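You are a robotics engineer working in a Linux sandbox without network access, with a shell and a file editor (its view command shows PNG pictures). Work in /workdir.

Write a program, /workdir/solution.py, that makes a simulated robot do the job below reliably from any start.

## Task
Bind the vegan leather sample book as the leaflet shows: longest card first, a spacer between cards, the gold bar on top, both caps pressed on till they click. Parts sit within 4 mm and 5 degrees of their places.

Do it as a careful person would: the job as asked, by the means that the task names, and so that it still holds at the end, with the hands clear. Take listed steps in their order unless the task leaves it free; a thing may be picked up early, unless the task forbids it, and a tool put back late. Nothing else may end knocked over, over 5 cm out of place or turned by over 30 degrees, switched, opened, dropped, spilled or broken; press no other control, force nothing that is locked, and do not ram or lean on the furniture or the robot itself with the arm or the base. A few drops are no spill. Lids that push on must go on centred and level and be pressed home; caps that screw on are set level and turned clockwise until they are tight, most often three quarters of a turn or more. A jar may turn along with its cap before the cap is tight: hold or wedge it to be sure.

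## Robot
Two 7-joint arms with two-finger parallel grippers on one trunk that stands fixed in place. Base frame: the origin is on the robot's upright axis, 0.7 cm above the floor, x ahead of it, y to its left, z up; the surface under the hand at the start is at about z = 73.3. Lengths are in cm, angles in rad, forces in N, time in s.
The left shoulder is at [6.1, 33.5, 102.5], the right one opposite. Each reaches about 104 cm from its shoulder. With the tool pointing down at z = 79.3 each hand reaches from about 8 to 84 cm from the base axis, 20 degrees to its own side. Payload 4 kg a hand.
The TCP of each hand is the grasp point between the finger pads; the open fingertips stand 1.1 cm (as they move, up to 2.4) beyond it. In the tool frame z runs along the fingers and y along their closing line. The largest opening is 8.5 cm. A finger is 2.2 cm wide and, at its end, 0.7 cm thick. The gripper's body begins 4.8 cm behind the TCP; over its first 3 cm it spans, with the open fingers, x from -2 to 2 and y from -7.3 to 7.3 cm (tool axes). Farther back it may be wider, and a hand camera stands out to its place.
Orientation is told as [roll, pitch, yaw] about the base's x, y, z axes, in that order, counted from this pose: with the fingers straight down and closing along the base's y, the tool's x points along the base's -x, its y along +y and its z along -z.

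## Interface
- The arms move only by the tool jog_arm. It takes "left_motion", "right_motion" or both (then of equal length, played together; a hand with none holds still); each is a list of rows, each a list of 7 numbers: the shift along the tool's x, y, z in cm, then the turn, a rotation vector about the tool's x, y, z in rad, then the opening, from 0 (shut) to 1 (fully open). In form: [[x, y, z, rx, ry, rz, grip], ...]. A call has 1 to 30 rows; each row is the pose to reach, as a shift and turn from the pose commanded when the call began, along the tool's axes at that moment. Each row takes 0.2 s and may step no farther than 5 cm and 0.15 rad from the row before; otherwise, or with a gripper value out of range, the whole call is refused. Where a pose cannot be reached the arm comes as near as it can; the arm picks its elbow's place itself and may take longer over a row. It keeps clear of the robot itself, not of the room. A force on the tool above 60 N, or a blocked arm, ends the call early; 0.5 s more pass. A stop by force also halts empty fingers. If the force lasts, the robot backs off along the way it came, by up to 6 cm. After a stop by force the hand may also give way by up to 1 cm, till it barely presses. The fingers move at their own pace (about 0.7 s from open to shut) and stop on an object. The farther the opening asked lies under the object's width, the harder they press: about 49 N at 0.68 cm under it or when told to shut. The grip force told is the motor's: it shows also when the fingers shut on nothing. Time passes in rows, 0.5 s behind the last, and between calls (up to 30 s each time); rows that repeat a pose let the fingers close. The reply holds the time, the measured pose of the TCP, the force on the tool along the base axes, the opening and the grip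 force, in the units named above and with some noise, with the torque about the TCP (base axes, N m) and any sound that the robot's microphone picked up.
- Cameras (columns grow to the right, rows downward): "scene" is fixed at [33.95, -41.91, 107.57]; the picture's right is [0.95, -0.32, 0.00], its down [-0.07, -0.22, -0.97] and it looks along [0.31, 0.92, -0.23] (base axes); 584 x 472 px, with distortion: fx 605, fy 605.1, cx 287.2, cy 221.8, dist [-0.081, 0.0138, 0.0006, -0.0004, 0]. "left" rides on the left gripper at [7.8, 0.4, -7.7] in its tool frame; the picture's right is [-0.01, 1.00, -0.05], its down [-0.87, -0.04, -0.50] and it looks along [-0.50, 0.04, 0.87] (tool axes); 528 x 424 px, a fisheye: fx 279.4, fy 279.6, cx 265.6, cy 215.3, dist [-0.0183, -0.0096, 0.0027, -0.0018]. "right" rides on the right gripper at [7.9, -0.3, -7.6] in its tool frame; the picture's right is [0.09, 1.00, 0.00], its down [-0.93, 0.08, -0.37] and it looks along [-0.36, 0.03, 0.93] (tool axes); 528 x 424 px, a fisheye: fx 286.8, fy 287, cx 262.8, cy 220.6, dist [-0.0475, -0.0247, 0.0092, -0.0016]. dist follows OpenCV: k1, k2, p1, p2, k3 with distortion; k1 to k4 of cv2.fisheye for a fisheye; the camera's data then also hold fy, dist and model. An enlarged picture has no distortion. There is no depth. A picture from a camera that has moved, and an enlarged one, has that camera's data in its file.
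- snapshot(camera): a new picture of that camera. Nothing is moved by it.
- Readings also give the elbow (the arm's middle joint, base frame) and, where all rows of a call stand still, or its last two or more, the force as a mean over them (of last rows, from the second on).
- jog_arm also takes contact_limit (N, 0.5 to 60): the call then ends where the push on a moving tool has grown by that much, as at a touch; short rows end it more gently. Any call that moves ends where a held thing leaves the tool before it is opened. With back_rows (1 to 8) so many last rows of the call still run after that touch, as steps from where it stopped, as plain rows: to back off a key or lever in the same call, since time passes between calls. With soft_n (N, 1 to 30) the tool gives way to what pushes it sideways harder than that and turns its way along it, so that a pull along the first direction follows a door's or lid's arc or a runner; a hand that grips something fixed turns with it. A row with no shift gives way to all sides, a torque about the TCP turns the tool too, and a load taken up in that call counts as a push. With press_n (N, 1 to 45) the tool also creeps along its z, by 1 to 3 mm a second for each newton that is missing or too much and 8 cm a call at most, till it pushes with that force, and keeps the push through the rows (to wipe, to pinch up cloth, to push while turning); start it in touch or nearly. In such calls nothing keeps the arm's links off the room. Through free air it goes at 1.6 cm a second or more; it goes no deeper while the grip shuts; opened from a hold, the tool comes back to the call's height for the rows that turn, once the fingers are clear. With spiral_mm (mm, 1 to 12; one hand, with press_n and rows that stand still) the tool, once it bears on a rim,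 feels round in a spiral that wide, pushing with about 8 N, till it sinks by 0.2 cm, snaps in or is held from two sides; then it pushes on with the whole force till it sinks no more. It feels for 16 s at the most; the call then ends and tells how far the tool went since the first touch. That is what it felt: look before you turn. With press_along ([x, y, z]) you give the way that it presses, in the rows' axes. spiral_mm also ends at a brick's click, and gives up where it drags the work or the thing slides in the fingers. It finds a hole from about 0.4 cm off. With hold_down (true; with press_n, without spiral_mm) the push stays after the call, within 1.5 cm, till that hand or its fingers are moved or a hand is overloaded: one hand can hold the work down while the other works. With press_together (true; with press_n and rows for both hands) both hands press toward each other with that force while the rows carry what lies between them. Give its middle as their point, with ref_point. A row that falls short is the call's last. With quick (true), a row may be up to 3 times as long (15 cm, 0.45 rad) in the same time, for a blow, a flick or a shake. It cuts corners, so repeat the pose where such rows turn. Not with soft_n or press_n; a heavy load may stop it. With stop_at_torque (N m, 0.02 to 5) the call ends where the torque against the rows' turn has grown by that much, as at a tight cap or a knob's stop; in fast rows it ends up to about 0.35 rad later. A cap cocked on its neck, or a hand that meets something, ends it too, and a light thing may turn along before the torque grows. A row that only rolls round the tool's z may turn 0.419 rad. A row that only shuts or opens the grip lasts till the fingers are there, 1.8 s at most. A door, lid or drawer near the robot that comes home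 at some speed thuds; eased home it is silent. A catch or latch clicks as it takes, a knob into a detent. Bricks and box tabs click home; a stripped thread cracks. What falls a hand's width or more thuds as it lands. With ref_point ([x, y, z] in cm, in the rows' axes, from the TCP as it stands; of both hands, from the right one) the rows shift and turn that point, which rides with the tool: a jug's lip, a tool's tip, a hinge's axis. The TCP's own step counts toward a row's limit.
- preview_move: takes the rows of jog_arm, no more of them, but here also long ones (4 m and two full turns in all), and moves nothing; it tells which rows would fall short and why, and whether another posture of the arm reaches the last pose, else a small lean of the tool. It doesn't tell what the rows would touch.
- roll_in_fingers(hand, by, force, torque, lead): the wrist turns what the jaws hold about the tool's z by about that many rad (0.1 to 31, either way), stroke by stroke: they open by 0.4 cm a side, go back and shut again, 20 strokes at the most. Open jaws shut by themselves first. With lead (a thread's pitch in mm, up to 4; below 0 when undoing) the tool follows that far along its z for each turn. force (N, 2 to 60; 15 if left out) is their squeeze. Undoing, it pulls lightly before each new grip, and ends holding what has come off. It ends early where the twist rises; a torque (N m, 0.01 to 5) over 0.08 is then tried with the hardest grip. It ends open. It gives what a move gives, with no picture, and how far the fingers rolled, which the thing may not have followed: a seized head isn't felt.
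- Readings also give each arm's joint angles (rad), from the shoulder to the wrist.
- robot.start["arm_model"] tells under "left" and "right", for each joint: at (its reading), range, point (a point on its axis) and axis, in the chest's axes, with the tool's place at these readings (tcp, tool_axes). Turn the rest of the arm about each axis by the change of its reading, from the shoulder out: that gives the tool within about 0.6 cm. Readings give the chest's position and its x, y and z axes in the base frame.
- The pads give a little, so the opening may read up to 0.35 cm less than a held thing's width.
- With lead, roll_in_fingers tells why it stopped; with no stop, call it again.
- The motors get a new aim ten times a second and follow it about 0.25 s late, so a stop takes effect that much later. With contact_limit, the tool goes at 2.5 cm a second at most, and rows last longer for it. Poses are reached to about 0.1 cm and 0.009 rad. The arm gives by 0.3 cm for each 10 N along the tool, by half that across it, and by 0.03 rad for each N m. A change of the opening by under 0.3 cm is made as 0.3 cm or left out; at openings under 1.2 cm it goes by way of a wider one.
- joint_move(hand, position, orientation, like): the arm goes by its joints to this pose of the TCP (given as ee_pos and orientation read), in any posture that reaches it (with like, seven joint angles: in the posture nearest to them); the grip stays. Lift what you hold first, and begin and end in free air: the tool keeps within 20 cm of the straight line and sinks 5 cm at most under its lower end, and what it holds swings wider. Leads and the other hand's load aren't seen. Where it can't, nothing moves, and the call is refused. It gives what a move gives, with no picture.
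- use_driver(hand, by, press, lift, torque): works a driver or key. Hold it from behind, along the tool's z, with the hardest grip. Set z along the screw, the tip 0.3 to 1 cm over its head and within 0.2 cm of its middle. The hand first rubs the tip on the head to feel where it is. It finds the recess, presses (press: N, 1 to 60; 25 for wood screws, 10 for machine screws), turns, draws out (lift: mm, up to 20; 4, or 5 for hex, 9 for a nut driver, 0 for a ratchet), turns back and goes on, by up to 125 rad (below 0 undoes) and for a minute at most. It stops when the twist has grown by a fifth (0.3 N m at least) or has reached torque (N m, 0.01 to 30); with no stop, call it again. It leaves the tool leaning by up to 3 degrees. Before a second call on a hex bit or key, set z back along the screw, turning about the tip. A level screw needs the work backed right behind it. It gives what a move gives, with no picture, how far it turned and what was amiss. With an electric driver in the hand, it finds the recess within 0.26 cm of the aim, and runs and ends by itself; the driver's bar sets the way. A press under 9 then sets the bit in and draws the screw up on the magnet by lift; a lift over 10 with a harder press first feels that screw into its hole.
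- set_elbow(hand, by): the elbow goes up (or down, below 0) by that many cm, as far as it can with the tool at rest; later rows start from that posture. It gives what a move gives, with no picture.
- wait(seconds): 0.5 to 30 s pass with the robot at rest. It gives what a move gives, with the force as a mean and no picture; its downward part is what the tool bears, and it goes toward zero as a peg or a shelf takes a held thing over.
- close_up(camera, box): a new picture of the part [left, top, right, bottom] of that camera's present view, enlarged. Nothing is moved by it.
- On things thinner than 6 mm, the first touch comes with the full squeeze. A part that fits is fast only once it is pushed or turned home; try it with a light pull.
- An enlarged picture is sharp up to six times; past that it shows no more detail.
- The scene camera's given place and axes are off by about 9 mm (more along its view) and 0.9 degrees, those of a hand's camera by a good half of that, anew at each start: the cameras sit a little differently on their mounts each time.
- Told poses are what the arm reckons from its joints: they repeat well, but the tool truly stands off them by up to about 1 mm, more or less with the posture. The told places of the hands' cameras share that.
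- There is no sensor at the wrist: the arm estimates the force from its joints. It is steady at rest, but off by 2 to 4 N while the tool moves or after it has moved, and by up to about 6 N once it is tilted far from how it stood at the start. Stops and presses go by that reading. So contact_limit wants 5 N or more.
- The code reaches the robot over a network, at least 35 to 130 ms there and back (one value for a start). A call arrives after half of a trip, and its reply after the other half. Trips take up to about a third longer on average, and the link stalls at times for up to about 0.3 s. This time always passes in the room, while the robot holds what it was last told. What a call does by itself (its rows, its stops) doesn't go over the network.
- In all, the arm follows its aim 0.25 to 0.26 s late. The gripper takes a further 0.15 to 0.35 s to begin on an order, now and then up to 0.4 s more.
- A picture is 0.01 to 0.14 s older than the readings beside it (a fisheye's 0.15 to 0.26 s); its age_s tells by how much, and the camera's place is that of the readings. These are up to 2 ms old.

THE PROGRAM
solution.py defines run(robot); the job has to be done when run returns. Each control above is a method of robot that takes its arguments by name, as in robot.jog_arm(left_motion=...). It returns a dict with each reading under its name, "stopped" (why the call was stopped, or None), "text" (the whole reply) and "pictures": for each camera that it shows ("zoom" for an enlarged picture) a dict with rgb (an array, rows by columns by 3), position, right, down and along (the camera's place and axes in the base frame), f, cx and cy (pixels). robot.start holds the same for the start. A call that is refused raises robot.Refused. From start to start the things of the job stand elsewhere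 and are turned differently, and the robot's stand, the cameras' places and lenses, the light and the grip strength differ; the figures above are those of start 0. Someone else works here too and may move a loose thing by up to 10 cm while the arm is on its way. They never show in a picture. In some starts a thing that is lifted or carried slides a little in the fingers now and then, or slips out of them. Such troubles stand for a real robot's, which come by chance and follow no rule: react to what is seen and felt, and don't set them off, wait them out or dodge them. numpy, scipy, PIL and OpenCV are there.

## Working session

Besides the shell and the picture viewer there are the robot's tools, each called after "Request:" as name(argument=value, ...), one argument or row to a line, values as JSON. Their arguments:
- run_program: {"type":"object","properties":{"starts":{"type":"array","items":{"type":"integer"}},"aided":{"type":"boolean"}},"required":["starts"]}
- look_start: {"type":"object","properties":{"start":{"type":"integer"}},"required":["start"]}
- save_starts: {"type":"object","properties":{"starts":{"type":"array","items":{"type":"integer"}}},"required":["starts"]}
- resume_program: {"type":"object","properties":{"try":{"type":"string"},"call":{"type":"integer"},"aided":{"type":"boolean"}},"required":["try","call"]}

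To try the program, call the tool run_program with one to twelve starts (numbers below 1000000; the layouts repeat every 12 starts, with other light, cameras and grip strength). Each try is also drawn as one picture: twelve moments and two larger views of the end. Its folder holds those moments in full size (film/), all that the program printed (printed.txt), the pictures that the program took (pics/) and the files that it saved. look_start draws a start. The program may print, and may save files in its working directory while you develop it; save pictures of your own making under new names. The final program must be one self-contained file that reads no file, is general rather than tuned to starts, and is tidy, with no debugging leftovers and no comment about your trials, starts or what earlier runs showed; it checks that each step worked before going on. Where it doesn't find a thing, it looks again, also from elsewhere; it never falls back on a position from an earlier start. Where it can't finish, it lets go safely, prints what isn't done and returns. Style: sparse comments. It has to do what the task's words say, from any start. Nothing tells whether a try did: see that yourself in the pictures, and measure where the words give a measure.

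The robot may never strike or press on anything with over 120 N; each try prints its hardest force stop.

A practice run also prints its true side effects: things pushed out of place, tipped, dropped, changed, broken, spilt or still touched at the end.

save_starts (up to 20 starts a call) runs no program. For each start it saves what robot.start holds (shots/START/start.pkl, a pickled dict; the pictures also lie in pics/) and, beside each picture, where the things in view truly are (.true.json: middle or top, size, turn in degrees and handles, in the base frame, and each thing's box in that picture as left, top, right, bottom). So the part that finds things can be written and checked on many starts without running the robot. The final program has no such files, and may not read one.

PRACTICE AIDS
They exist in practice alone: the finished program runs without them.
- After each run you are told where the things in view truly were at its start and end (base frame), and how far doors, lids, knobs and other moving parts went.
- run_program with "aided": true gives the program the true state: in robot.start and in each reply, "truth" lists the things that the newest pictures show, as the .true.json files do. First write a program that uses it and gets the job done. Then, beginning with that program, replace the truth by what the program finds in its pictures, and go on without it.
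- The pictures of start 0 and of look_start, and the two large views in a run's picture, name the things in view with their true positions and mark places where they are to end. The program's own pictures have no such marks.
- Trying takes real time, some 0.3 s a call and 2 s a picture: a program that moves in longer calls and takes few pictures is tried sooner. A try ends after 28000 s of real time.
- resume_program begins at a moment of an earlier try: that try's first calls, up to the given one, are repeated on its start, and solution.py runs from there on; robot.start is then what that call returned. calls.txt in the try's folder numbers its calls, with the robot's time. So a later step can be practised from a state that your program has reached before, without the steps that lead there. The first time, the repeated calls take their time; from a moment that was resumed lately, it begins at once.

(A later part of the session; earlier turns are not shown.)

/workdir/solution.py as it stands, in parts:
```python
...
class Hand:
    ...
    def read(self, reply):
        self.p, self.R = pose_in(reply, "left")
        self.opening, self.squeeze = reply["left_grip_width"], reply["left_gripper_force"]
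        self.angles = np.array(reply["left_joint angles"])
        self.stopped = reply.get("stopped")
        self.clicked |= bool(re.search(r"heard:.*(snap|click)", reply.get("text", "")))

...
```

```bash
cd /workdir && cat src/z_debug.py | head -40 && grep -n "def press_on" -A90 src/g_job.py
```

```text
# ---- DEV ONLY
import pickle, traceback
np.set_printoptions(suppress=True, precision=3, linewidth=200)
LAST = 1
SHOTS = []
def _s(a):
    if isinstance(a, Part):
        t = np.degrees(twist(yawed(-a.yaw) @ a.R))
        return "<%s%s %s yaw %.1f tilt %.1f %.1f s%.3f q%.2f>" % (a.kind, a.rank if a.rank >= 0 else "", a.p.round(2), np.degrees(a.yaw), t[0], t[1], a.scale, a.quality)
    return "%.3f" % a if isinstance(a, float) else str(a)
def log(*a): print(*map(_s, a))
def side(b, at=None, half=5):
    c = b.robot.start["pictures"]["scene"]
    q = ((b.hand.p if at is None else at) - c["position"]) @ np.column_stack([c[k] for k in ("right", "down", "along")])
    u = np.array([c["cx"], c["cy"]]) + c["f"] * q[:2] / q[2]; h = c["f"] * half / q[2]
    H, W = c["rgb"].shape[:2]
    box = np.clip([*(u - h), *(u + h)], 0, [W, H, W, H]).astype(int)
    if min(box[2:] - box[:2]) > 12: b.robot.close_up(camera="scene", box=box.tolist())
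class Spy:
    def __init__(s, r): s.r, s.n, s.start, s.Refused = r, 0, r.start, r.Refused
    def __getattr__(s, name):
        def call(**k):
            s.n += 1
            try: r = getattr(s.r, name)(**k)
            except s.Refused as e:
                print("  #%d %s REFUSED %s" % (s.n, name, e)); raise
            if name != "close_up":
                odd = [l for l in r["text"].splitlines() if not l.startswith(("left_", "right_", "chest", "clock", "left joints", "right joints"))]
                print("  #%d %s" % (s.n, name), r["left_ee_pos"], "F", r["left_wrist_force"], "w", r["left_grip_width"], r["left_gripper_force"], "q", np.round(r["left_joint angles"], 1).tolist(), *odd)
            else: print("  #%d pic %s %d" % (s.n, k["camera"], len(SHOTS)), *__import__("re").findall(r"\d+_zoom", r["text"])[:1])
            return r
        return call
_View = View.__init__
def _init(self, picture, p, R, w, mount):
    _View(self, picture, p, R, w, mount)
    SHOTS.append(dict(picture, tp=p, tR=R, w=w, mount=mount))
View.__init__ = _init
STATES = {}
374:    def press_on(self, hole):
375-        hand, bench = self.hand, self.bench
376-        for aside in (0, 0, 0.12, -0.12, 0):
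377-            self.line_up(hole + [0, aside, 0])
378-            hand.clicked = False
379-            entered = hand.lower(hand.aim_p - 0.8 * UP, 0.1) < 0.2
380-            seated = entered and hand.lower(hand.aim_p - 0.7 * UP, 0.15) > 0.12
381-            if seated or hand.clicked:
382-                break
383-            log("AGAIN cap", entered)
384-            self.go_up()
385-        else:
386-            raise Trouble("it would not go onto its post")
387-        self.press_till_click((18, 27, 36, 44))
388-        log("clicked", hand.clicked)
389-        self.let_go()
390-        if not hand.clicked:
391-            self.press_with_fingertips(hole)
392-        if not hand.clicked:
393-            raise Trouble("it did not click")
394-        bench.capped += 1
395-        self.go_up()
396-        side(self, bench.posts.p, 4)
397-
398-    def keep_trying(self, kind, rank):
399-        lost_at = None
400-        for left in reversed(range(10)):
401-            try:
402-                if lost_at is not None:
403-                    self.retrieve(kind, rank, lost_at)
404-                return self.add(kind, rank)
405-            except Trouble as trouble:
406-                log("TROUBLE", trouble)
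407-                lost_at = None if self.put_back() and kind != "cap" else self.hand.p
408-                if not left:
409-                    raise
410-                self.bring_within_reach()
411-
412-    def steps_left(self):
413-        return ORDER[len(self.bench.bound):] + [("cap", -1)] * (2 - self.bench.capped)
414-
415-    def bind(self):
416-        for kind, rank in self.steps_left():
417-            log("=====", kind, len(self.bench.bound) // 2)
418-            self.keep_trying(kind, rank)
419-
420-    def withdraw(self):
421-        hand = self.hand
422-        if self.held:
423-            with suppress(Trouble, self.robot.Refused):
424-                self.put_back()
425-        hand.jog(hand.p + yawed(hand.arm.bearing(hand.p)) @ [-20, 0, 12])
426-
427-
428-def run(robot):
429-    binder = Binder(robot)
430-    try:
431-        binder.get_ready()
432-        binder.bind()
433-        print("The book is bound and both caps have clicked.")
434-    except (Trouble, robot.Refused) as trouble:
435-        left = [f"card {rank + 1}" if kind == "card" else kind for kind, rank in binder.steps_left()]
436-        print(f"Stopped at the {left[0]}: {trouble}. Not done: {', '.join(left)}.")
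437-    binder.withdraw()
```

```bash
cd /workdir && cat release.py && wc -l src/*.py
```

```text
import glob,re,ast,builtins
out=[]
for f in sorted(glob.glob('src/[a-y]_*.py')):
    for l in open(f):
        s=l.strip()
        if re.match(r'(for \w+ in [\w.]+: )?(log|side)\(',s) or s.endswith('# DEV'): continue
        out.append(l)
src=''.join(out); open('solution.py','w').write(src)
tree=ast.parse(src)
defined={n.name for n in ast.walk(tree) if isinstance(n,(ast.FunctionDef,ast.ClassDef))}
stores={n.id for n in ast.walk(tree) if isinstance(n,ast.Name) and isinstance(n.ctx,ast.Store)}|{a.arg for a in ast.walk(tree) if isinstance(a,ast.arg)}|{(a.asname or a.name) for n in ast.walk(tree) if isinstance(n,(ast.Import,ast.ImportFrom)) for a in n.names}|{h.name for h in ast.walk(tree) if isinstance(h,ast.ExceptHandler)}
loads={n.id for n in ast.walk(tree) if isinstance(n,ast.Name) and isinstance(n.ctx,ast.Load)}
attrs={n.attr for n in ast.walk(tree) if isinstance(n,ast.Attribute) and isinstance(n.ctx,ast.Load)}
sattrs={n.attr for n in ast.walk(tree) if isinstance(n,ast.Attribute) and isinstance(n.ctx,ast.Store)}
print('undefined',loads-defined-stores-set(dir(builtins)))
print('unused',(defined|stores)-loads-attrs-{None,'_','__init__','run'}, sattrs-attrs)
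print('lines',len(out),'longest',max(map(len,out)),'prints',src.count('print('))
   60 src/a_head.py
  219 src/b_vision.py
  258 src/c_find.py
  164 src/d_hand.py
  337 src/e_bench.py
  205 src/f_grasp.py
  437 src/g_job.py
  121 src/z_debug.py
 1801 total
```

```bash
cd /workdir && sed -n 1,373p src/g_job.py
```

```text
# ---------------------------------------------------------------- the job

class Binder:
    def __init__(self, robot):
        self.robot = robot
        self.hand = Hand(robot)
        self.bench = Bench(self.hand)
        self.held = None  # in the tool's frame
        self.lay_down_at = self.left_at = self.card_opening = None
        self.strays, self.tried, self.nudged = [], [], False

    def get_ready(self):
        p, R = pose_in(self.robot.start, "right")
        way = R.T @ ([24, -18, max(p[2], 106)] - p)
        shares = np.linspace(0, 1, int(norm(way) / 4) + 2)[1:]
        self.robot.jog_arm(right_motion=[[*map(float, way * share), 0, 0, 0, 1] for share in shares])
        self.hand.travel(np.array([55.0, 45, 110]), leaning(0, 0.26), splits=0)
        self.bench.get_acquainted()
        self.card_opening = WIDTH * self.bench.scale - 0.05
        self.bring_within_reach()

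    def go_up(self):
        self.hand.rise(self.bench.aloft(self.hand.p)[2])

    def clear_view(self):
        if self.hand.opening < 5:
            self.hand.set_opening(6.5)

    def draw_base(self, way):
        hand, bench = self.hand, self.bench
        p, R, wide, tight = hold_on_base(bench, way)
        hand.travel(bench.aloft(p), R)
        hand.set_opening(wide)
        if hand.lower(p, 0.4) < 0.5:
            hand.set_opening(tight)
            side(self, None, 10)
            hand.jog(p + way, step=0.3, rest=2, contact_limit=20)
            side(self, None, 10)
            hand.set_opening(wide)
        about = replace(bench.posts, p=bench.posts.p + (hand.p - p) * [1, 1, 0])
        self.go_up()
        if not bench.measure_posts(about):
            bench.find_base(bench.searches(p))

    def bring_within_reach(self):
        """Slides the base nearer if it lies too far off to work at."""
        hand, bench = self.hand, self.bench
        for _ in range(2):
            inward = yawed(hand.arm.bearing(bench.posts.p)) @ [-1, 0, 0]
            way = next((way for way in (0, 2.5, 3.5, 4.5, 6, 8, 11) if bench.lean_for((way - 0.7) * inward)), 0)
            way = forced(self, way)  # DEV
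            log("DRAW" if way else "draw", way)
            if not way:
                break
            self.draw_base(way * inward)
        bench.lean = bench.lean_for(-0.7 * inward) or bench.lean_for(0 * inward)
        log("lean", bench.lean)
        if not bench.lean:
            raise Trouble("the posts are out of reach")

    # Taking a part

    def hover(self, kind, rank):
        """Goes above a loose part of this kind; gives the part as seen from there, and the view."""
        hand, bench = self.hand, self.bench
        self.clear_view()
        for _ in range(6):
            wanted = [part for part in bench.parts
                      if (part.kind, part.rank) == (kind, rank) and best_grasp(bench, [part])]
            if not wanted:
                break
            surest = max(part.quality for part in wanted)
            grasp = best_grasp(bench, [part for part in wanted if part.quality > surest - 0.12])
            hand.travel(bench.aloft(grasp.p), grasp.R)
            view = hand.look(footprint(grasp.part).mean(0), 10)
            seen = bench.parts_in(view, grasp.part.p, 14)
            log("seen", *seen)
            bench.forget(grasp.part.p)
            bench.remember(seen)
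            for part in seen:
                if (part.kind, part.rank) == (kind, rank) and norm((part.p - grasp.part.p)[:2]) < 1.4:
                    bench.forget(part.p)
                    return part, view
            log("NOT THERE", grasp.part)
        raise Trouble("it was not found")

    def pinch(self):
        """Shuts just till the pads bear, so that a card stays flat."""
        hand, opening = self.hand, self.card_opening
        for _ in range(7):
            hand.set_opening(opening)
            squeeze = hand.squeeze
            hand.settle()
            squeeze = (squeeze + hand.squeeze) / 2
            if 1.6 < squeeze < 8:
                break
            opening += -0.028 if squeeze < 8 else 0.04
            hand.set_opening(opening + 0.45)
        if hand.holds() and not self.bench.bound:
            self.card_opening = opening

    def pick(self, kind, rank):
        hand, bench = self.hand, self.bench
        part, view = self.hover(kind, rank)
        grasp = best_grasp(bench, [replace(part, R=yawed(part.yaw))])
        if not grasp or not bench.lies_ready(part):
            raise Trouble("it cannot be taken as it lies")
        if norm(twist(grasp.R @ hand.R.T)) > 0.2:
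            hand.travel(bench.aloft(grasp.p), grasp.R)
        hand.asked = grasp.opening
        hand.jog(grasp.p + 2.2 * UP, grasp.R, rest=2, contact_limit=10)
        close = hand.look(grasp.part.at([-1, 0, 0]), 4.5)
        if kind == "cap":
            part = fit([close], grasp.part, RIM, grow=0.05)
        else:
            part = fit([view, close], grasp.part, outline_of(part), rise=0.5, tilt=0.02)
        log("close", part)
        if part.quality < 0.65:
            raise Trouble("it did not stay where it was seen")
        shift = yawed(0 if kind == "cap" else part.yaw - grasp.part.yaw)
        p = part.p + shift @ (grasp.p - grasp.part.p)
        log("grasp", grasp.merit, grasp.opening)
        hand.jog(p + 1.8 * UP, shift @ grasp.R)
        short = hand.lower(p, 0.3)
        if short > 0.45:
            raise Trouble("the fingers met something")
        self.lay_down_at = hand.p, hand.R
        self.take(replace(part, scale=bench.scale), grasp.width)
        self.held.p[1] = 0

    def take(self, part, width):
        hand = self.hand
        if part.kind == "card":
            self.pinch()
        else:
            hand.set_opening(0 if part.kind == "cap" else width - 0.3)
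        if not hand.holds() or abs(hand.opening - width) > 0.3:
            raise Trouble("the fingers missed it")
        self.take_as_held(part)
        self.left_at = None
        self.go_up()
        self.check_grip()

    def nudge(self, part):
        """Draws a fallen part into the open with the fingertips."""
        hand, bench = self.hand, self.bench
        p, R = fingertips_on(bench, footprint(part).mean(0) + (part.kind == "cap") * CAP_RADIUS * UP)
        hand.travel(bench.aloft(p), R)
        hand.set_opening(0)
        if hand.lower(p + UP, 0.5) < 0.5 and hand.lower(p - 0.5 * UP, 0.2) < 0.9:
            p[2] = hand.p[2] + 0.15
            hand.jog(*hand.loaded(p + bench.way_out(part), R, 5), step=0.25, rest=2, contact_limit=15)
        self.go_up()

    def seek(self, kind, rank, place):
        bench = self.bench
        self.clear_view()
        if kind == "cap":
            place = bench.book_middle() if self.left_at is None else self.left_at
        for views in bench.searches(place):
            part = bench.find_stray_cap(views, place) if kind == "cap" else bench.find_stray(views, kind, rank)
            if part:
                return part
        raise Trouble("it was not found")

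    def needs_rescue(self, part):
        bench = self.bench
        tried_here = any(norm(part.p - old.p) < 1 for old in self.strays)
        if "cap" in part.kind:
            return tried_here or part.kind != "cap"
        on_rest = bench.lies_ready(part) and abs(part.p[2] - bench.tray_z) < 0.8
        return bench.homes_for(part) and (tried_here or not on_rest)

    def retrieve(self, kind, rank, place):
        """Seeks a part that has gone astray, and sets it down where it can be taken properly."""
        hand, bench = self.hand, self.bench
        part = self.seek(kind, rank, place)
        log("STRAY", part); side(self, part.p, 9)
        if not self.needs_rescue(part):
            self.strays.append(part)
            bench.remember([part])
            return
        if kind == "cap":
            bench.forget(part.p)
        grasp, self.lay_down_at = (righting_grasp if kind == "cap" else rescue_grasp)(bench, part, self.tried)
        part = replace(grasp.part, kind=kind)
        self.nudged = grasp.merit < 2 and not self.nudged
        if self.nudged:
            log("NUDGE", bench.way_out(part), grasp.merit)
            self.nudge(part)
            raise Trouble("there is no room for the fingers beside it")
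        log("rescue", grasp.merit, grasp.opening, np.degrees(twist(part.R.T @ grasp.R @ FINGERS_DOWN)), part.R.T @ (grasp.p - part.p))
        self.tried.append(grasp)
        before = grasp.p + 1.5 * part.R[:, 2]
        hand.travel(bench.aloft(before), grasp.R)
        hand.set_opening(grasp.opening)
        if hand.lower(before, 0.5) > 0.5 or hand.lower(grasp.p, 0.2) > 0.7:
            raise Trouble("the fingers met something")
        self.take(part, grasp.width)
        self.tried.clear()
        self.put_back()

    # The part in the hand

    def take_as_held(self, part):
        self.held = replace(part, p=self.hand.R.T @ (part.p - self.hand.p), R=self.hand.R.T @ part.R)

    def held_now(self):
        return replace(self.held, p=self.hand.p + self.hand.R @ self.held.p, R=self.hand.R @ self.held.R)

    def check_grip(self):
        if not self.hand.holds():
            raise Trouble("it slipped out of the fingers")

    def see_held(self, view):
        due = self.held_now()
        outline, is_cap = outline_of(due), due.kind == "cap"
        leeway = {"cap": dict(grow=0.05), "bar": dict(rise=0.1, tilt=0.02)}.get(due.kind, dict(rise=0.4, tilt=0.05))
        part = fit([view], due, outline, **leeway)
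        if part.quality < 0.85:
            scales, yaws = due.scale * np.array([0.96, 1, 1.04]), due.yaw + np.radians([-5, 0, 5])
            roughs = Plan(view, due.p, width_of(due) / 2 + 1.5, 14).find(
                due.kind, RIM if is_cap else strip_outline(0), scales, yaws, 0.3, 0.4, 3)
            others = [fit([view], replace(due, p=rough.p), outline, **leeway) for rough in roughs]
            part = max([part, *others], key=lambda p: p.quality)
        log("held", due, part)
        return replace(part, R=due.R, scale=due.scale) if is_cap else part

    def axes_for(self, kind):
        """How a part of this kind is to be turned at the posts."""
        posts = self.bench.posts
        return yawed(self.hand.arm.bearing(posts.p)) if kind == "cap" else posts.R

    def tool_for(self, p):
        """The tool's pose that has the held part at p, turned for the posts."""
        R = self.axes_for(self.held.kind) @ self.held.R.T
        return p - R @ self.held.p, R

    def line_up(self, spot):
        """Sees the held part and the posts in one picture, then holds it just over this spot."""
        hand, bench = self.hand, self.bench
        back = max(((hand.lens_p - self.held.p) @ self.held.R)[0] + 3.5, 3.0)
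        over = spot + (THICK[self.held.kind] + 0.3) * UP
        for attempt in range(4):
            if attempt == 2:
                bench.find_base(bench.searches(bench.book_middle()))
            behind = bench.posts.at(spot) - (back + 2.5 * (attempt % 2)) * self.axes_for(self.held.kind)[:, 0]
            p, R = self.tool_for(behind)
            if not hand.reaches(bench.aloft(p), R):
                continue
            hand.travel(bench.aloft(p), R)
            self.check_grip()
            view = hand.look(0.58 * behind + 0.42 * bench.posts.p, norm(behind - bench.posts.p) / 2 + 2.8)
            tips = find_tips(view, bench.posts, 0.8, bench.capped)
            if tips:
                break
        else:
            raise Trouble("the posts were not seen")
        log("posts now", tips)
        bench.posts = tips
        part = self.see_held(view)
        if part.quality > (0.7 if part.kind == "cap" else 0.45):
            self.take_as_held(part)
        hand.jog(*self.tool_for(tips.at(over)))
        self.check_grip()

    def has_slid(self, view, by):
        part = self.see_held(view)
        moves = part.at(HOLES) - self.held_now().at(HOLES)
        tipped = part.kind == "card" and abs(moves[:, 2]).max() > 0.4
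        return part.quality < 0.45 or abs(moves[:, :2]).max() > by or tipped

    # Binding

    def thread(self):
        hand, bench = self.hand, self.bench
        for attempt in range(5):
            self.go_up()
            self.line_up(np.zeros(3))
            if attempt < 2 and self.has_slid(hand.look(bench.posts.p, 3.5), 0.13):
                log("AGAIN over")
                continue
            short = hand.lower(hand.aim_p - 1.15 * UP, 0.2)
            self.check_grip()
            view = hand.look(bench.posts.p, 3.5)
            if short < 0.3 and not self.has_slid(view, 0.25) and find_tips(view, bench.posts, 0.3):
                break
            log("AGAIN entry", short)
        else:
            raise Trouble("it would not go onto the posts")
        seat = bench.on_posts(self.held, bench.bound)
        floor = seat.p[2] - THICK[seat.kind] * bench.scale
        way = min(self.held_now().p[2] - seat.p[2], (hand.p + hand.R @ heel(hand.opening))[2] - floor) - 0.05
        p = hand.aim_p - way * UP
        for _ in range(2):
            if hand.lower(p, 0.4) < 0.3 or not hand.holds():
                break
            log("AGAIN lower")
            hand.jog(np.append(p[:2], hand.p[2] + 0.4), step=0.2)
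        self.let_go()

    def let_go(self):
        self.hand.set_opening(self.hand.opening + (0.9 if self.hand.opening > 3 else 0.6))
        self.held = None
        self.go_up()

    def put_back(self):
        """Empties the hand without dropping anything; tells whether it held a part."""
        hand = self.hand
        self.go_up() if self.held else self.let_go()
        if self.held and hand.holds():
            p, R = self.lay_down_at
            hand.travel(self.bench.aloft(p), R)
        if self.held and hand.holds():
            hand.lower(p, 0.5)
            self.bench.remember([replace(self.held_now(), quality=2)])
            self.left_at = hand.p
            self.let_go()
            return True
        self.held = None
        return False

    def lies_on_top(self, part):
        hand, bench = self.hand, self.bench
        due = bench.on_posts(part, bench.bound)
        for back in (0, 7):
            if back:
                bearing = hand.arm.bearing(due.p)
                hand.travel(bench.aloft(due.p + yawed(bearing) @ [-back, 3, 0]), leaning(bearing, LEAN))
            view = hand.look(due.p, 5)
            seen = fit([view], due, outline_of(due), rise=0.1, tilt=0.02)
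            kind = bench.kind_by(view.colour(due, np.linspace(-0.7, 0.7, 8), np.linspace(-2.5, 2.5, 24)))
            log("placed", due, seen, kind)
            if kind == part.kind and seen.quality > 0.45 and norm((seen.p - due.p)[:2]) < 0.4:
                return True
            log("AGAIN top")
        return False

    def add(self, kind, rank):
        self.pick(kind, rank)
        part = self.held
        if kind == "cap":
            return self.press_on(HOLES[self.bench.capped])
        try:
            self.thread()
        except Trouble:
            if self.hand.holds() or norm((self.held_now().p - self.bench.posts.p)[:2]) > 1:
                raise
            self.let_go()
        if not self.lies_on_top(part):
            raise Trouble("it does not lie on the stack")
        self.bench.bound.append(part)

    def press_till_click(self, forces):
        for force in forces:
            if not self.hand.clicked:
                self.hand.press(force)
                self.hand.settle()

    def press_with_fingertips(self, hole):
        hand, bench = self.hand, self.bench
        R = self.axes_for("cap") @ leaning(0, LEAN)
        bar = bench.on_posts(bench.bound[-1], bench.bound[:-1])
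        p = bar.at(hole + [-0.1, 0, THICK["cap"] + CAP_DOME + 0.25]) - R @ heel(0)
        hand.jog(p + UP, R)
        hand.set_opening(0)
        hand.lower(p, 0.3)
        hand.lower(p - 0.7 * UP, 0.15)
        self.press_till_click((28, 38, 48))
        hand.jog(p + UP)
```

```bash
cd /workdir && cat src/a_head.py src/d_hand.py && sed -n 40,121p src/z_debug.py
```

```text
"""Binds the vegan leather sample book with the left hand and its camera.

The hand leans forward, so that it reaches the posts and its camera looks down on the work.
A part's frame has x toward the bound end of the book, y along the pair of holes and z up.
"""
import re
from contextlib import suppress
from dataclasses import dataclass, replace
from itertools import chain, islice, product

import cv2
import numpy as np
from scipy import fft
from scipy.optimize import least_squares
from scipy.spatial import cKDTree
from scipy.spatial.transform import Rotation

# Proportions of the kit in cm; their common scale is measured.
WIDTH, STRIP, PITCH, HOLE = 5.6, 2.0, 3.4, 0.32
THICK = {"card": 0.25, "spacer": 0.3, "bar": 0.7, "cap": 1.2}
LEATHER, LEATHER_START, LABEL = 0.25, -1.2, (0.2, 1.08, 2.03)
LENGTHS = 15.2 - 1.3 * np.arange(8)
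BASE_LENGTH, BASE_WIDTH, BASE_HEIGHT, POST_INSET = 16.6, 7.2, 1.8, 1.8
POST_HEIGHT, POST_TIP = 5.6, 0.15
CAP_RADIUS, CAP_BORE, CAP_DOME, CAP_GROOVE = 0.75, 0.31, 0.3, 0.15
ORDER = [step for rank in range(8) for step in (("card", rank), ("spacer" if rank < 7 else "bar", -1))]

TABLE_ABOUT, TRAY_HEIGHT, TRAY_BOARD = 73.8, 2.0, 0.4
FULL_OPENING, FINGER, LEAN = 8.5, 0.75, np.radians(30)
ALOFT = 3.6  # the TCP's height over the posts when the hand travels
SHOULDER_STIFFNESS = 55000  # N cm for each rad
UP = np.array([0.0, 0.0, 1.0])
FINGERS_DOWN = np.diag([-1.0, 1.0, -1.0])


class Trouble(Exception):
    """A step did not work."""


def turn(vector):
    return Rotation.from_rotvec(vector).as_matrix()


def yawed(angle):
    return turn(UP * angle)


def wrap(angle):
    return (angle + np.pi) % (2 * np.pi) - np.pi


def norm(v):
    return float(np.linalg.norm(v))


def finger_reach(opening):
    """How far the fingertips stand beyond the TCP at this opening."""
    return np.sqrt(5.75 ** 2 - (opening / 2 - 0.56) ** 2) - 3.3




# ---------------------------------------------------------------- the hand

def leaning(heading, lean):
    """The tool's axes with the fingers and the camera pointing toward this heading."""
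    return yawed(heading) @ turn([0, -lean, 0]) @ yawed(np.pi) @ FINGERS_DOWN


def twist(R):
    return Rotation.from_matrix(R).as_rotvec()


def pose_in(reply, side):
    R = Rotation.from_euler("xyz", reply[side + "_orientation"]).as_matrix() @ FINGERS_DOWN
    return np.array(reply[side + "_ee_pos"], float), R


class Arm:
    """The left arm's chain of joints."""

    def __init__(self, start):
        self.model = {k: np.array(v, float) for k, v in start["arm_model"]["left"].items()}
        self.chest_p, self.chest_R = np.array(start["chest position"]), np.array(start["chest axes"]).T
        self.shoulder = self.chest_p + self.chest_R @ self.model["point"][1]

    def pose(self, angles):
        m = self.model
        turns = Rotation.from_rotvec(m["axis"] * (angles - m["at"])[:, None]).as_matrix()
        p, R = m["tcp"], m["tool_axes"].T
        for point, T in zip(m["point"][::-1], turns[::-1]):
            p, R = point + T @ (p - point), T @ R
        return self.chest_p + self.chest_R @ p, self.chest_R @ R

    def bearing(self, p):
        out = p - self.shoulder
        return float(np.arctan2(out[1], out[0]))

    def solve(self, p, R):
        """Joint angles with the elbow up and the wrist unwound, or None if out of reach."""
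        bearing, heading = self.bearing(p), np.arctan2(R[0, 1], -R[1, 1])
        low, high = self.model["range"].T + [[0.08], [-0.08]]
        seed = np.clip([-bearing, 0.7, 0, 1.5, 0, 0.5, wrap(bearing - heading)], low + 0.01, high - 0.01)

        def misses(angles):
            q, S = self.pose(angles)
            return np.concatenate([q - p, 30 * twist(S @ R.T), [0.1 * angles[2], 0.07 * angles[4]]])

        result = least_squares(misses, seed, bounds=(low, high), max_nfev=60)
        return result.x if norm(result.fun[:6]) < 0.1 else None


class Hand:
    def __init__(self, robot):
        self.robot, self.arm = robot, Arm(robot.start)
        self.mount = np.zeros(6)
        self.asked, self.clicked = FULL_OPENING, False
        self.read(robot.start)
        self.aim_p, self.aim_R = self.p, self.R
        self.settled = True
        self.lens = robot.start["pictures"]["left"]
        self.lens_p = self.R.T @ (self.lens["position"] - self.p)
        self.lens_R = self.R.T @ np.column_stack([self.lens[k] for k in ("right", "down", "along")])

    def read(self, reply):
        self.p, self.R = pose_in(reply, "left")
        self.opening, self.squeeze = reply["left_grip_width"], reply["left_gripper_force"]
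        self.angles = np.array(reply["left_joint angles"])
        self.stopped = reply.get("stopped")
        self.clicked |= bool(re.search(r"heard:.*(snap|click)", reply.get("text", "")))

    def arrived(self, reply, p, R):
        """Rows count from the commanded pose, which after a stop is the measured one."""
        self.read(reply)
        self.settled = False
        self.aim_p, self.aim_R = (self.p, self.R) if self.stopped else (p, R)

    def way_to(self, p, R):
        return np.concatenate([self.aim_R.T @ (p - self.aim_p), twist(self.aim_R.T @ R)])

    def play(self, ways, p, R, **options):
        rows = [[*map(float, way), self.asked / FULL_OPENING] for way in ways]
        self.arrived(self.robot.jog_arm(left_motion=rows, **options), p, R)

    def jog(self, p, R=None, step=2.0, rest=0, **options):
        """A straight move; tells whether it ran to its end."""
        R = self.aim_R if R is None else R
        way = self.way_to(p, R)
        count = int(np.clip(np.ceil(max(norm(way[:3]) / step, norm(way[3:]) / 0.1)), 1, 30 - rest))
        self.play([way * min(k / count, 1) for k in range(1, count + rest + 1)], p, R, **options)
        return not self.stopped

    def lower(self, p, step):
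        """Goes down gently; tells how far short of p the hand was held up."""
        self.jog(p, step=step, contact_limit=7)
        return self.p[2] - p[2]

    def rise(self, z):
        for _ in range(3):
            if self.p[2] > z - 0.4:
                return
            self.jog(np.append(self.p[:2], z), step=1.2)
            if self.p[2] < z - 0.4:
                self.aim_p = self.p

    def loaded(self, p, R, force):
        """The aim that pushes straight down at this pose: the arm gives way about its shoulder."""
        lever = p - self.arm.shoulder
        bend = turn(np.cross(UP, lever) * force / SHOULDER_STIFFNESS)
        return self.arm.shoulder + bend @ lever, bend @ R

    def press(self, force):
        """A short push on what the hand touches."""
        p, R = np.append(self.aim_p[:2], self.p[2] - 0.1), self.aim_R
        ways = [self.way_to(*self.loaded(p, R, force * share)) for share in (0.3, 0.6, 1, 1, 0.6, 0.2, 0)]
        self.play(ways, p, R)

    def set_opening(self, opening):
        self.asked = float(np.clip(opening, 0, FULL_OPENING))
        self.jog(self.aim_p, rest=2)

    def travel(self, p, R, splits=3):
        """A move by the joints, in hops short enough to stay near the straight line."""
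        goal = self.arm.solve(p, R)
        if goal is None:
            raise Trouble("a pose is out of reach")
        shares = np.linspace(0, 1, 7)[:, None]
        path = np.array([self.arm.pose(self.angles + t * (goal - self.angles))[0] for t in shares])
        stray = path - (path[0] + shares * (path[-1] - path[0]))
        halfway = (self.p + p) / 2, turn(twist(R @ self.R.T) / 2) @ self.R
        if splits and (stray[:, 2].min() < -0.6 or abs(stray).max() > 2) and self.reaches(*halfway):
            return self.travel(*halfway, splits - 1) and self.travel(p, R, splits - 1)
        orientation = Rotation.from_matrix(R @ FINGERS_DOWN).as_euler("xyz")
        try:
            reply = self.robot.joint_move(hand="left", position=p.tolist(),
                                          orientation=orientation.tolist(), like=goal.tolist())
        except self.robot.Refused:
            return self.jog(p, R)
        self.arrived(reply, p, R)
        return not self.stopped

    def holds(self):
        return self.squeeze > 0.8 and self.opening > 0.8

    def reaches(self, p, R):
        return self.arm.solve(p, R) is not None

    def settle(self):
        if not self.settled:
            self.read(self.robot.wait(seconds=0.5))
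            self.settled = True

    def look(self, middle, half):
        """An enlarged picture of a level disc."""
        self.settle()
        ring = middle + circle(0, half)[:, :3]
        q = (((ring - self.p) @ self.R - self.lens_p) @ self.lens_R - self.mount[3:]) @ turn(self.mount[:3])
        off = np.hypot(q[:, :1], q[:, 1:2]) + 1e-9
        uv = [self.lens["cx"], self.lens["cy"]] + self.lens["f"] * np.arctan2(off, q[:, 2:]) * q[:, :2] / off
        size = np.array(self.lens["rgb"].shape[1::-1])
        low = np.clip(uv.min(0), 0, size - 40)
        high = np.clip(uv.max(0), low + 40, size)
        reply = self.robot.close_up(camera="left", box=[int(v) for v in (*low, *high)])
        return View(reply["pictures"]["zoom"], self.p, self.R, self.opening, self.mount)
STATES = {}
_keep = Binder.keep_trying
def _keep2(b, *a):
    STATES[b.robot.n] = pickle.dumps(dict(step=a, mount=b.hand.mount, asked=b.hand.asked, aim=(b.hand.aim_p, b.hand.aim_R), card=b.card_opening,
        bench={k: ([vars(p) for p in v] if isinstance(v, list) else vars(v) if isinstance(v, Part) else v) for k, v in vars(b.bench).items() if k != "hand"}))
    return (_keep if len(a) == 2 else _retr)(b, *a)
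_retr = Binder.retrieve
Binder.retrieve = _keep2
def forced(b, way):
    if FORCE and not hasattr(b, "was_forced"):
        b.was_forced = True
        return way or 2.5
    return way
FORCE = False
DROPS = 1
FIRST = (16, 17)
_line_up = Binder.line_up
def _line_up2(b, spot):
    hand, bench = b.hand, b.bench
    if not hasattr(b, "rng"):
        b.rng = np.random.default_rng(int(abs(hand.mount[3]) * 1e7)); b.first = b.rng.integers(*FIRST); b.done = set()
    n = len(bench.bound)
    if n >= b.first and n not in b.done and (b.done.add(n) or b.rng.random() < DROPS * (2 if b.held.kind == "cap" else 1)):
        f = b.rng.uniform(0.05, 1.3)
        back = max(((hand.lens_p - b.held.p) @ b.held.R)[0] + 3.5, 3.0) * (1 if f < 1.15 else b.rng.random())
        p, R = b.tool_for(bench.posts.at(spot) - back * b.axes_for(b.held.kind)[:, 0]); p = bench.aloft(p)
        p0, R0 = hand.p, hand.R
        at = lambda t: (p0 + t * (p - p0), turn(t * twist(R @ R0.T)) @ R0)
        t = min(f, 1)
        if hand.reaches(*at(t)):
            hand.travel(*at(t))
            asked = hand.asked; hand.asked = hand.opening + 0.5
            hand.jog(at(min(1, t + 5 / norm(p - p0)))[0], step=2.0, rest=2)
            hand.set_opening(asked)
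            log("DROP", f)
            b.check_grip()
    return _line_up(b, spot)
Binder.line_up = _line_up2
Binder.keep_trying = _keep2
CAPTEST = 0
def _captest(b):
    hand, bench = b.hand, b.bench
    rng = np.random.default_rng(int(abs(hand.mount[3]) * 1e7))
    def press_on(hole):
        back = 6
        side(b, None, 4)
        p, R = b.tool_for(bench.posts.at(hole) - back * b.axes_for("cap")[:, 0]); p = bench.aloft(p)
        p0, R0 = hand.p, hand.R
        at = lambda t: (p0 + t * (p - p0), turn(t * twist(R @ R0.T)) @ R0)
        t = rng.uniform(0.0, 0.6)
        hand.travel(*at(t))
        hand.asked = hand.opening + 0.5
        hand.jog(at(t + 2.5 / norm(p - p0))[0], step=1.0, rest=2)
        log("DROP", t)
        b.held = None; hand.set_opening(6.5)
        hand.look(np.append(hand.p[:2], bench.table_z), 12); side(b, np.append(hand.p[:2], bench.table_z), 10)
        bench.parts = [q for q in bench.parts if q.kind != "cap"]
    b.press_on = press_on
    for k in range(CAPTEST):
        log("=====", "cap", k); b.tried = []
        b.keep_trying("cap", -1)
if CAPTEST: Binder.bind = _captest
RESUME = None
def _resume(b):
    st = pickle.loads(pickle.load(open("/workdir/runs/%s/states.pkl" % RESUME[0], "rb"))[RESUME[1]])
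    b.hand.read(b.robot.r.start); b.robot.n = RESUME[1]
    b.hand.mount, b.hand.asked, (b.hand.aim_p, b.hand.aim_R), b.card_opening = st["mount"], st["asked"], st["aim"], st["card"]
    for k, v in st["bench"].items():
        setattr(b.bench, k, [Part(**x) for x in v] if isinstance(v, list) else Part(**v) if isinstance(v, dict) else v)
if RESUME:
    Binder.get_ready = _resume
    _spy = Spy.__init__
    def _spy2(s, r):
        _spy(s, r); s.start = pickle.loads(pickle.load(open("/workdir/runs/%s/start.pkl" % RESUME[0], "rb")))
    Spy.__init__ = _spy2
_run = run
def run(robot):
    try: _run(Spy(robot))
    except Exception: print(traceback.format_exc())
    STATES[-1] = pickle.dumps({k: v for k, v in robot.start.items() if k != "truth"})
    pickle.dump(STATES.pop(-1), open("start.pkl", "wb"))
    pickle.dump(SHOTS, open("ex.pkl", "wb")); pickle.dump(STATES, open("states.pkl", "wb")); print("cpu", __import__("time").process_time()); print(" " * 3000)
```

```bash
cd /workdir && cp -r src tmp/src_042 && sed -i 's/for aside in (0, 0, 0.12, -0.12, 0):/for aside in (0, 0, 0.12, -0.12, 0.22, -0.22, 0):/' src/g_job.py && sed -i 's/^DROPS = 1/DROPS = 0/' src/z_debug.py && python3 release.py && python3 -c "import ast;ast.parse(open('solution.py').read())" && grep -nE "DEV|log\(|side\(|pickle|open\(|truth|DROP" solution.py; grep -n "#" solution.py
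```

```text
undefined set()
unused set() set()
lines 1646 longest 122 prints 12
133:        soft = np.log(cv2.GaussianBlur(self.image, (0, 0), 0.6) + 40)
336:        colours = np.log(cv2.GaussianBlur(colours, (0, 0), 0.8) + 20)
393:    c = np.log(np.asarray(colour, float) + 8)
456:        shades = np.log(view.pixels(view.project(way.at(barrel)))[0] + 10)
475:    shades = np.log(view.patch(cap, steps, steps)[0].mean(2) + 10)
1186:    def is_open(p, R):
1206:            if all(is_open(*pose) for pose in poses):
18:# Proportions of the kit in cm; their common scale is measured.
30:ALOFT = 3.6  # the TCP's height over the posts when the hand travels
31:SHOULDER_STIFFNESS = 55000  # N cm for each rad
61:# ---------------------------------------------------------------- pictures
167:# ---------------------------------------------------------------- shapes
189:# An outline has one row for each edge point: x, y, z, its normal's x and y, and the wall's height.
225:    # Where a wall shows, the edge found may be its top or its foot.
280:# ---------------------------------------------------------------- finding things
535:# ---------------------------------------------------------------- the hand
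699:# ---------------------------------------------------------------- the bench
1031:# ---------------------------------------------------------------- grasps
1236:# ---------------------------------------------------------------- the job
1243:        self.held = None  # in the tool's frame
1291:    # Taking a part
1426:    # The part in the hand
1494:    # Binding
```

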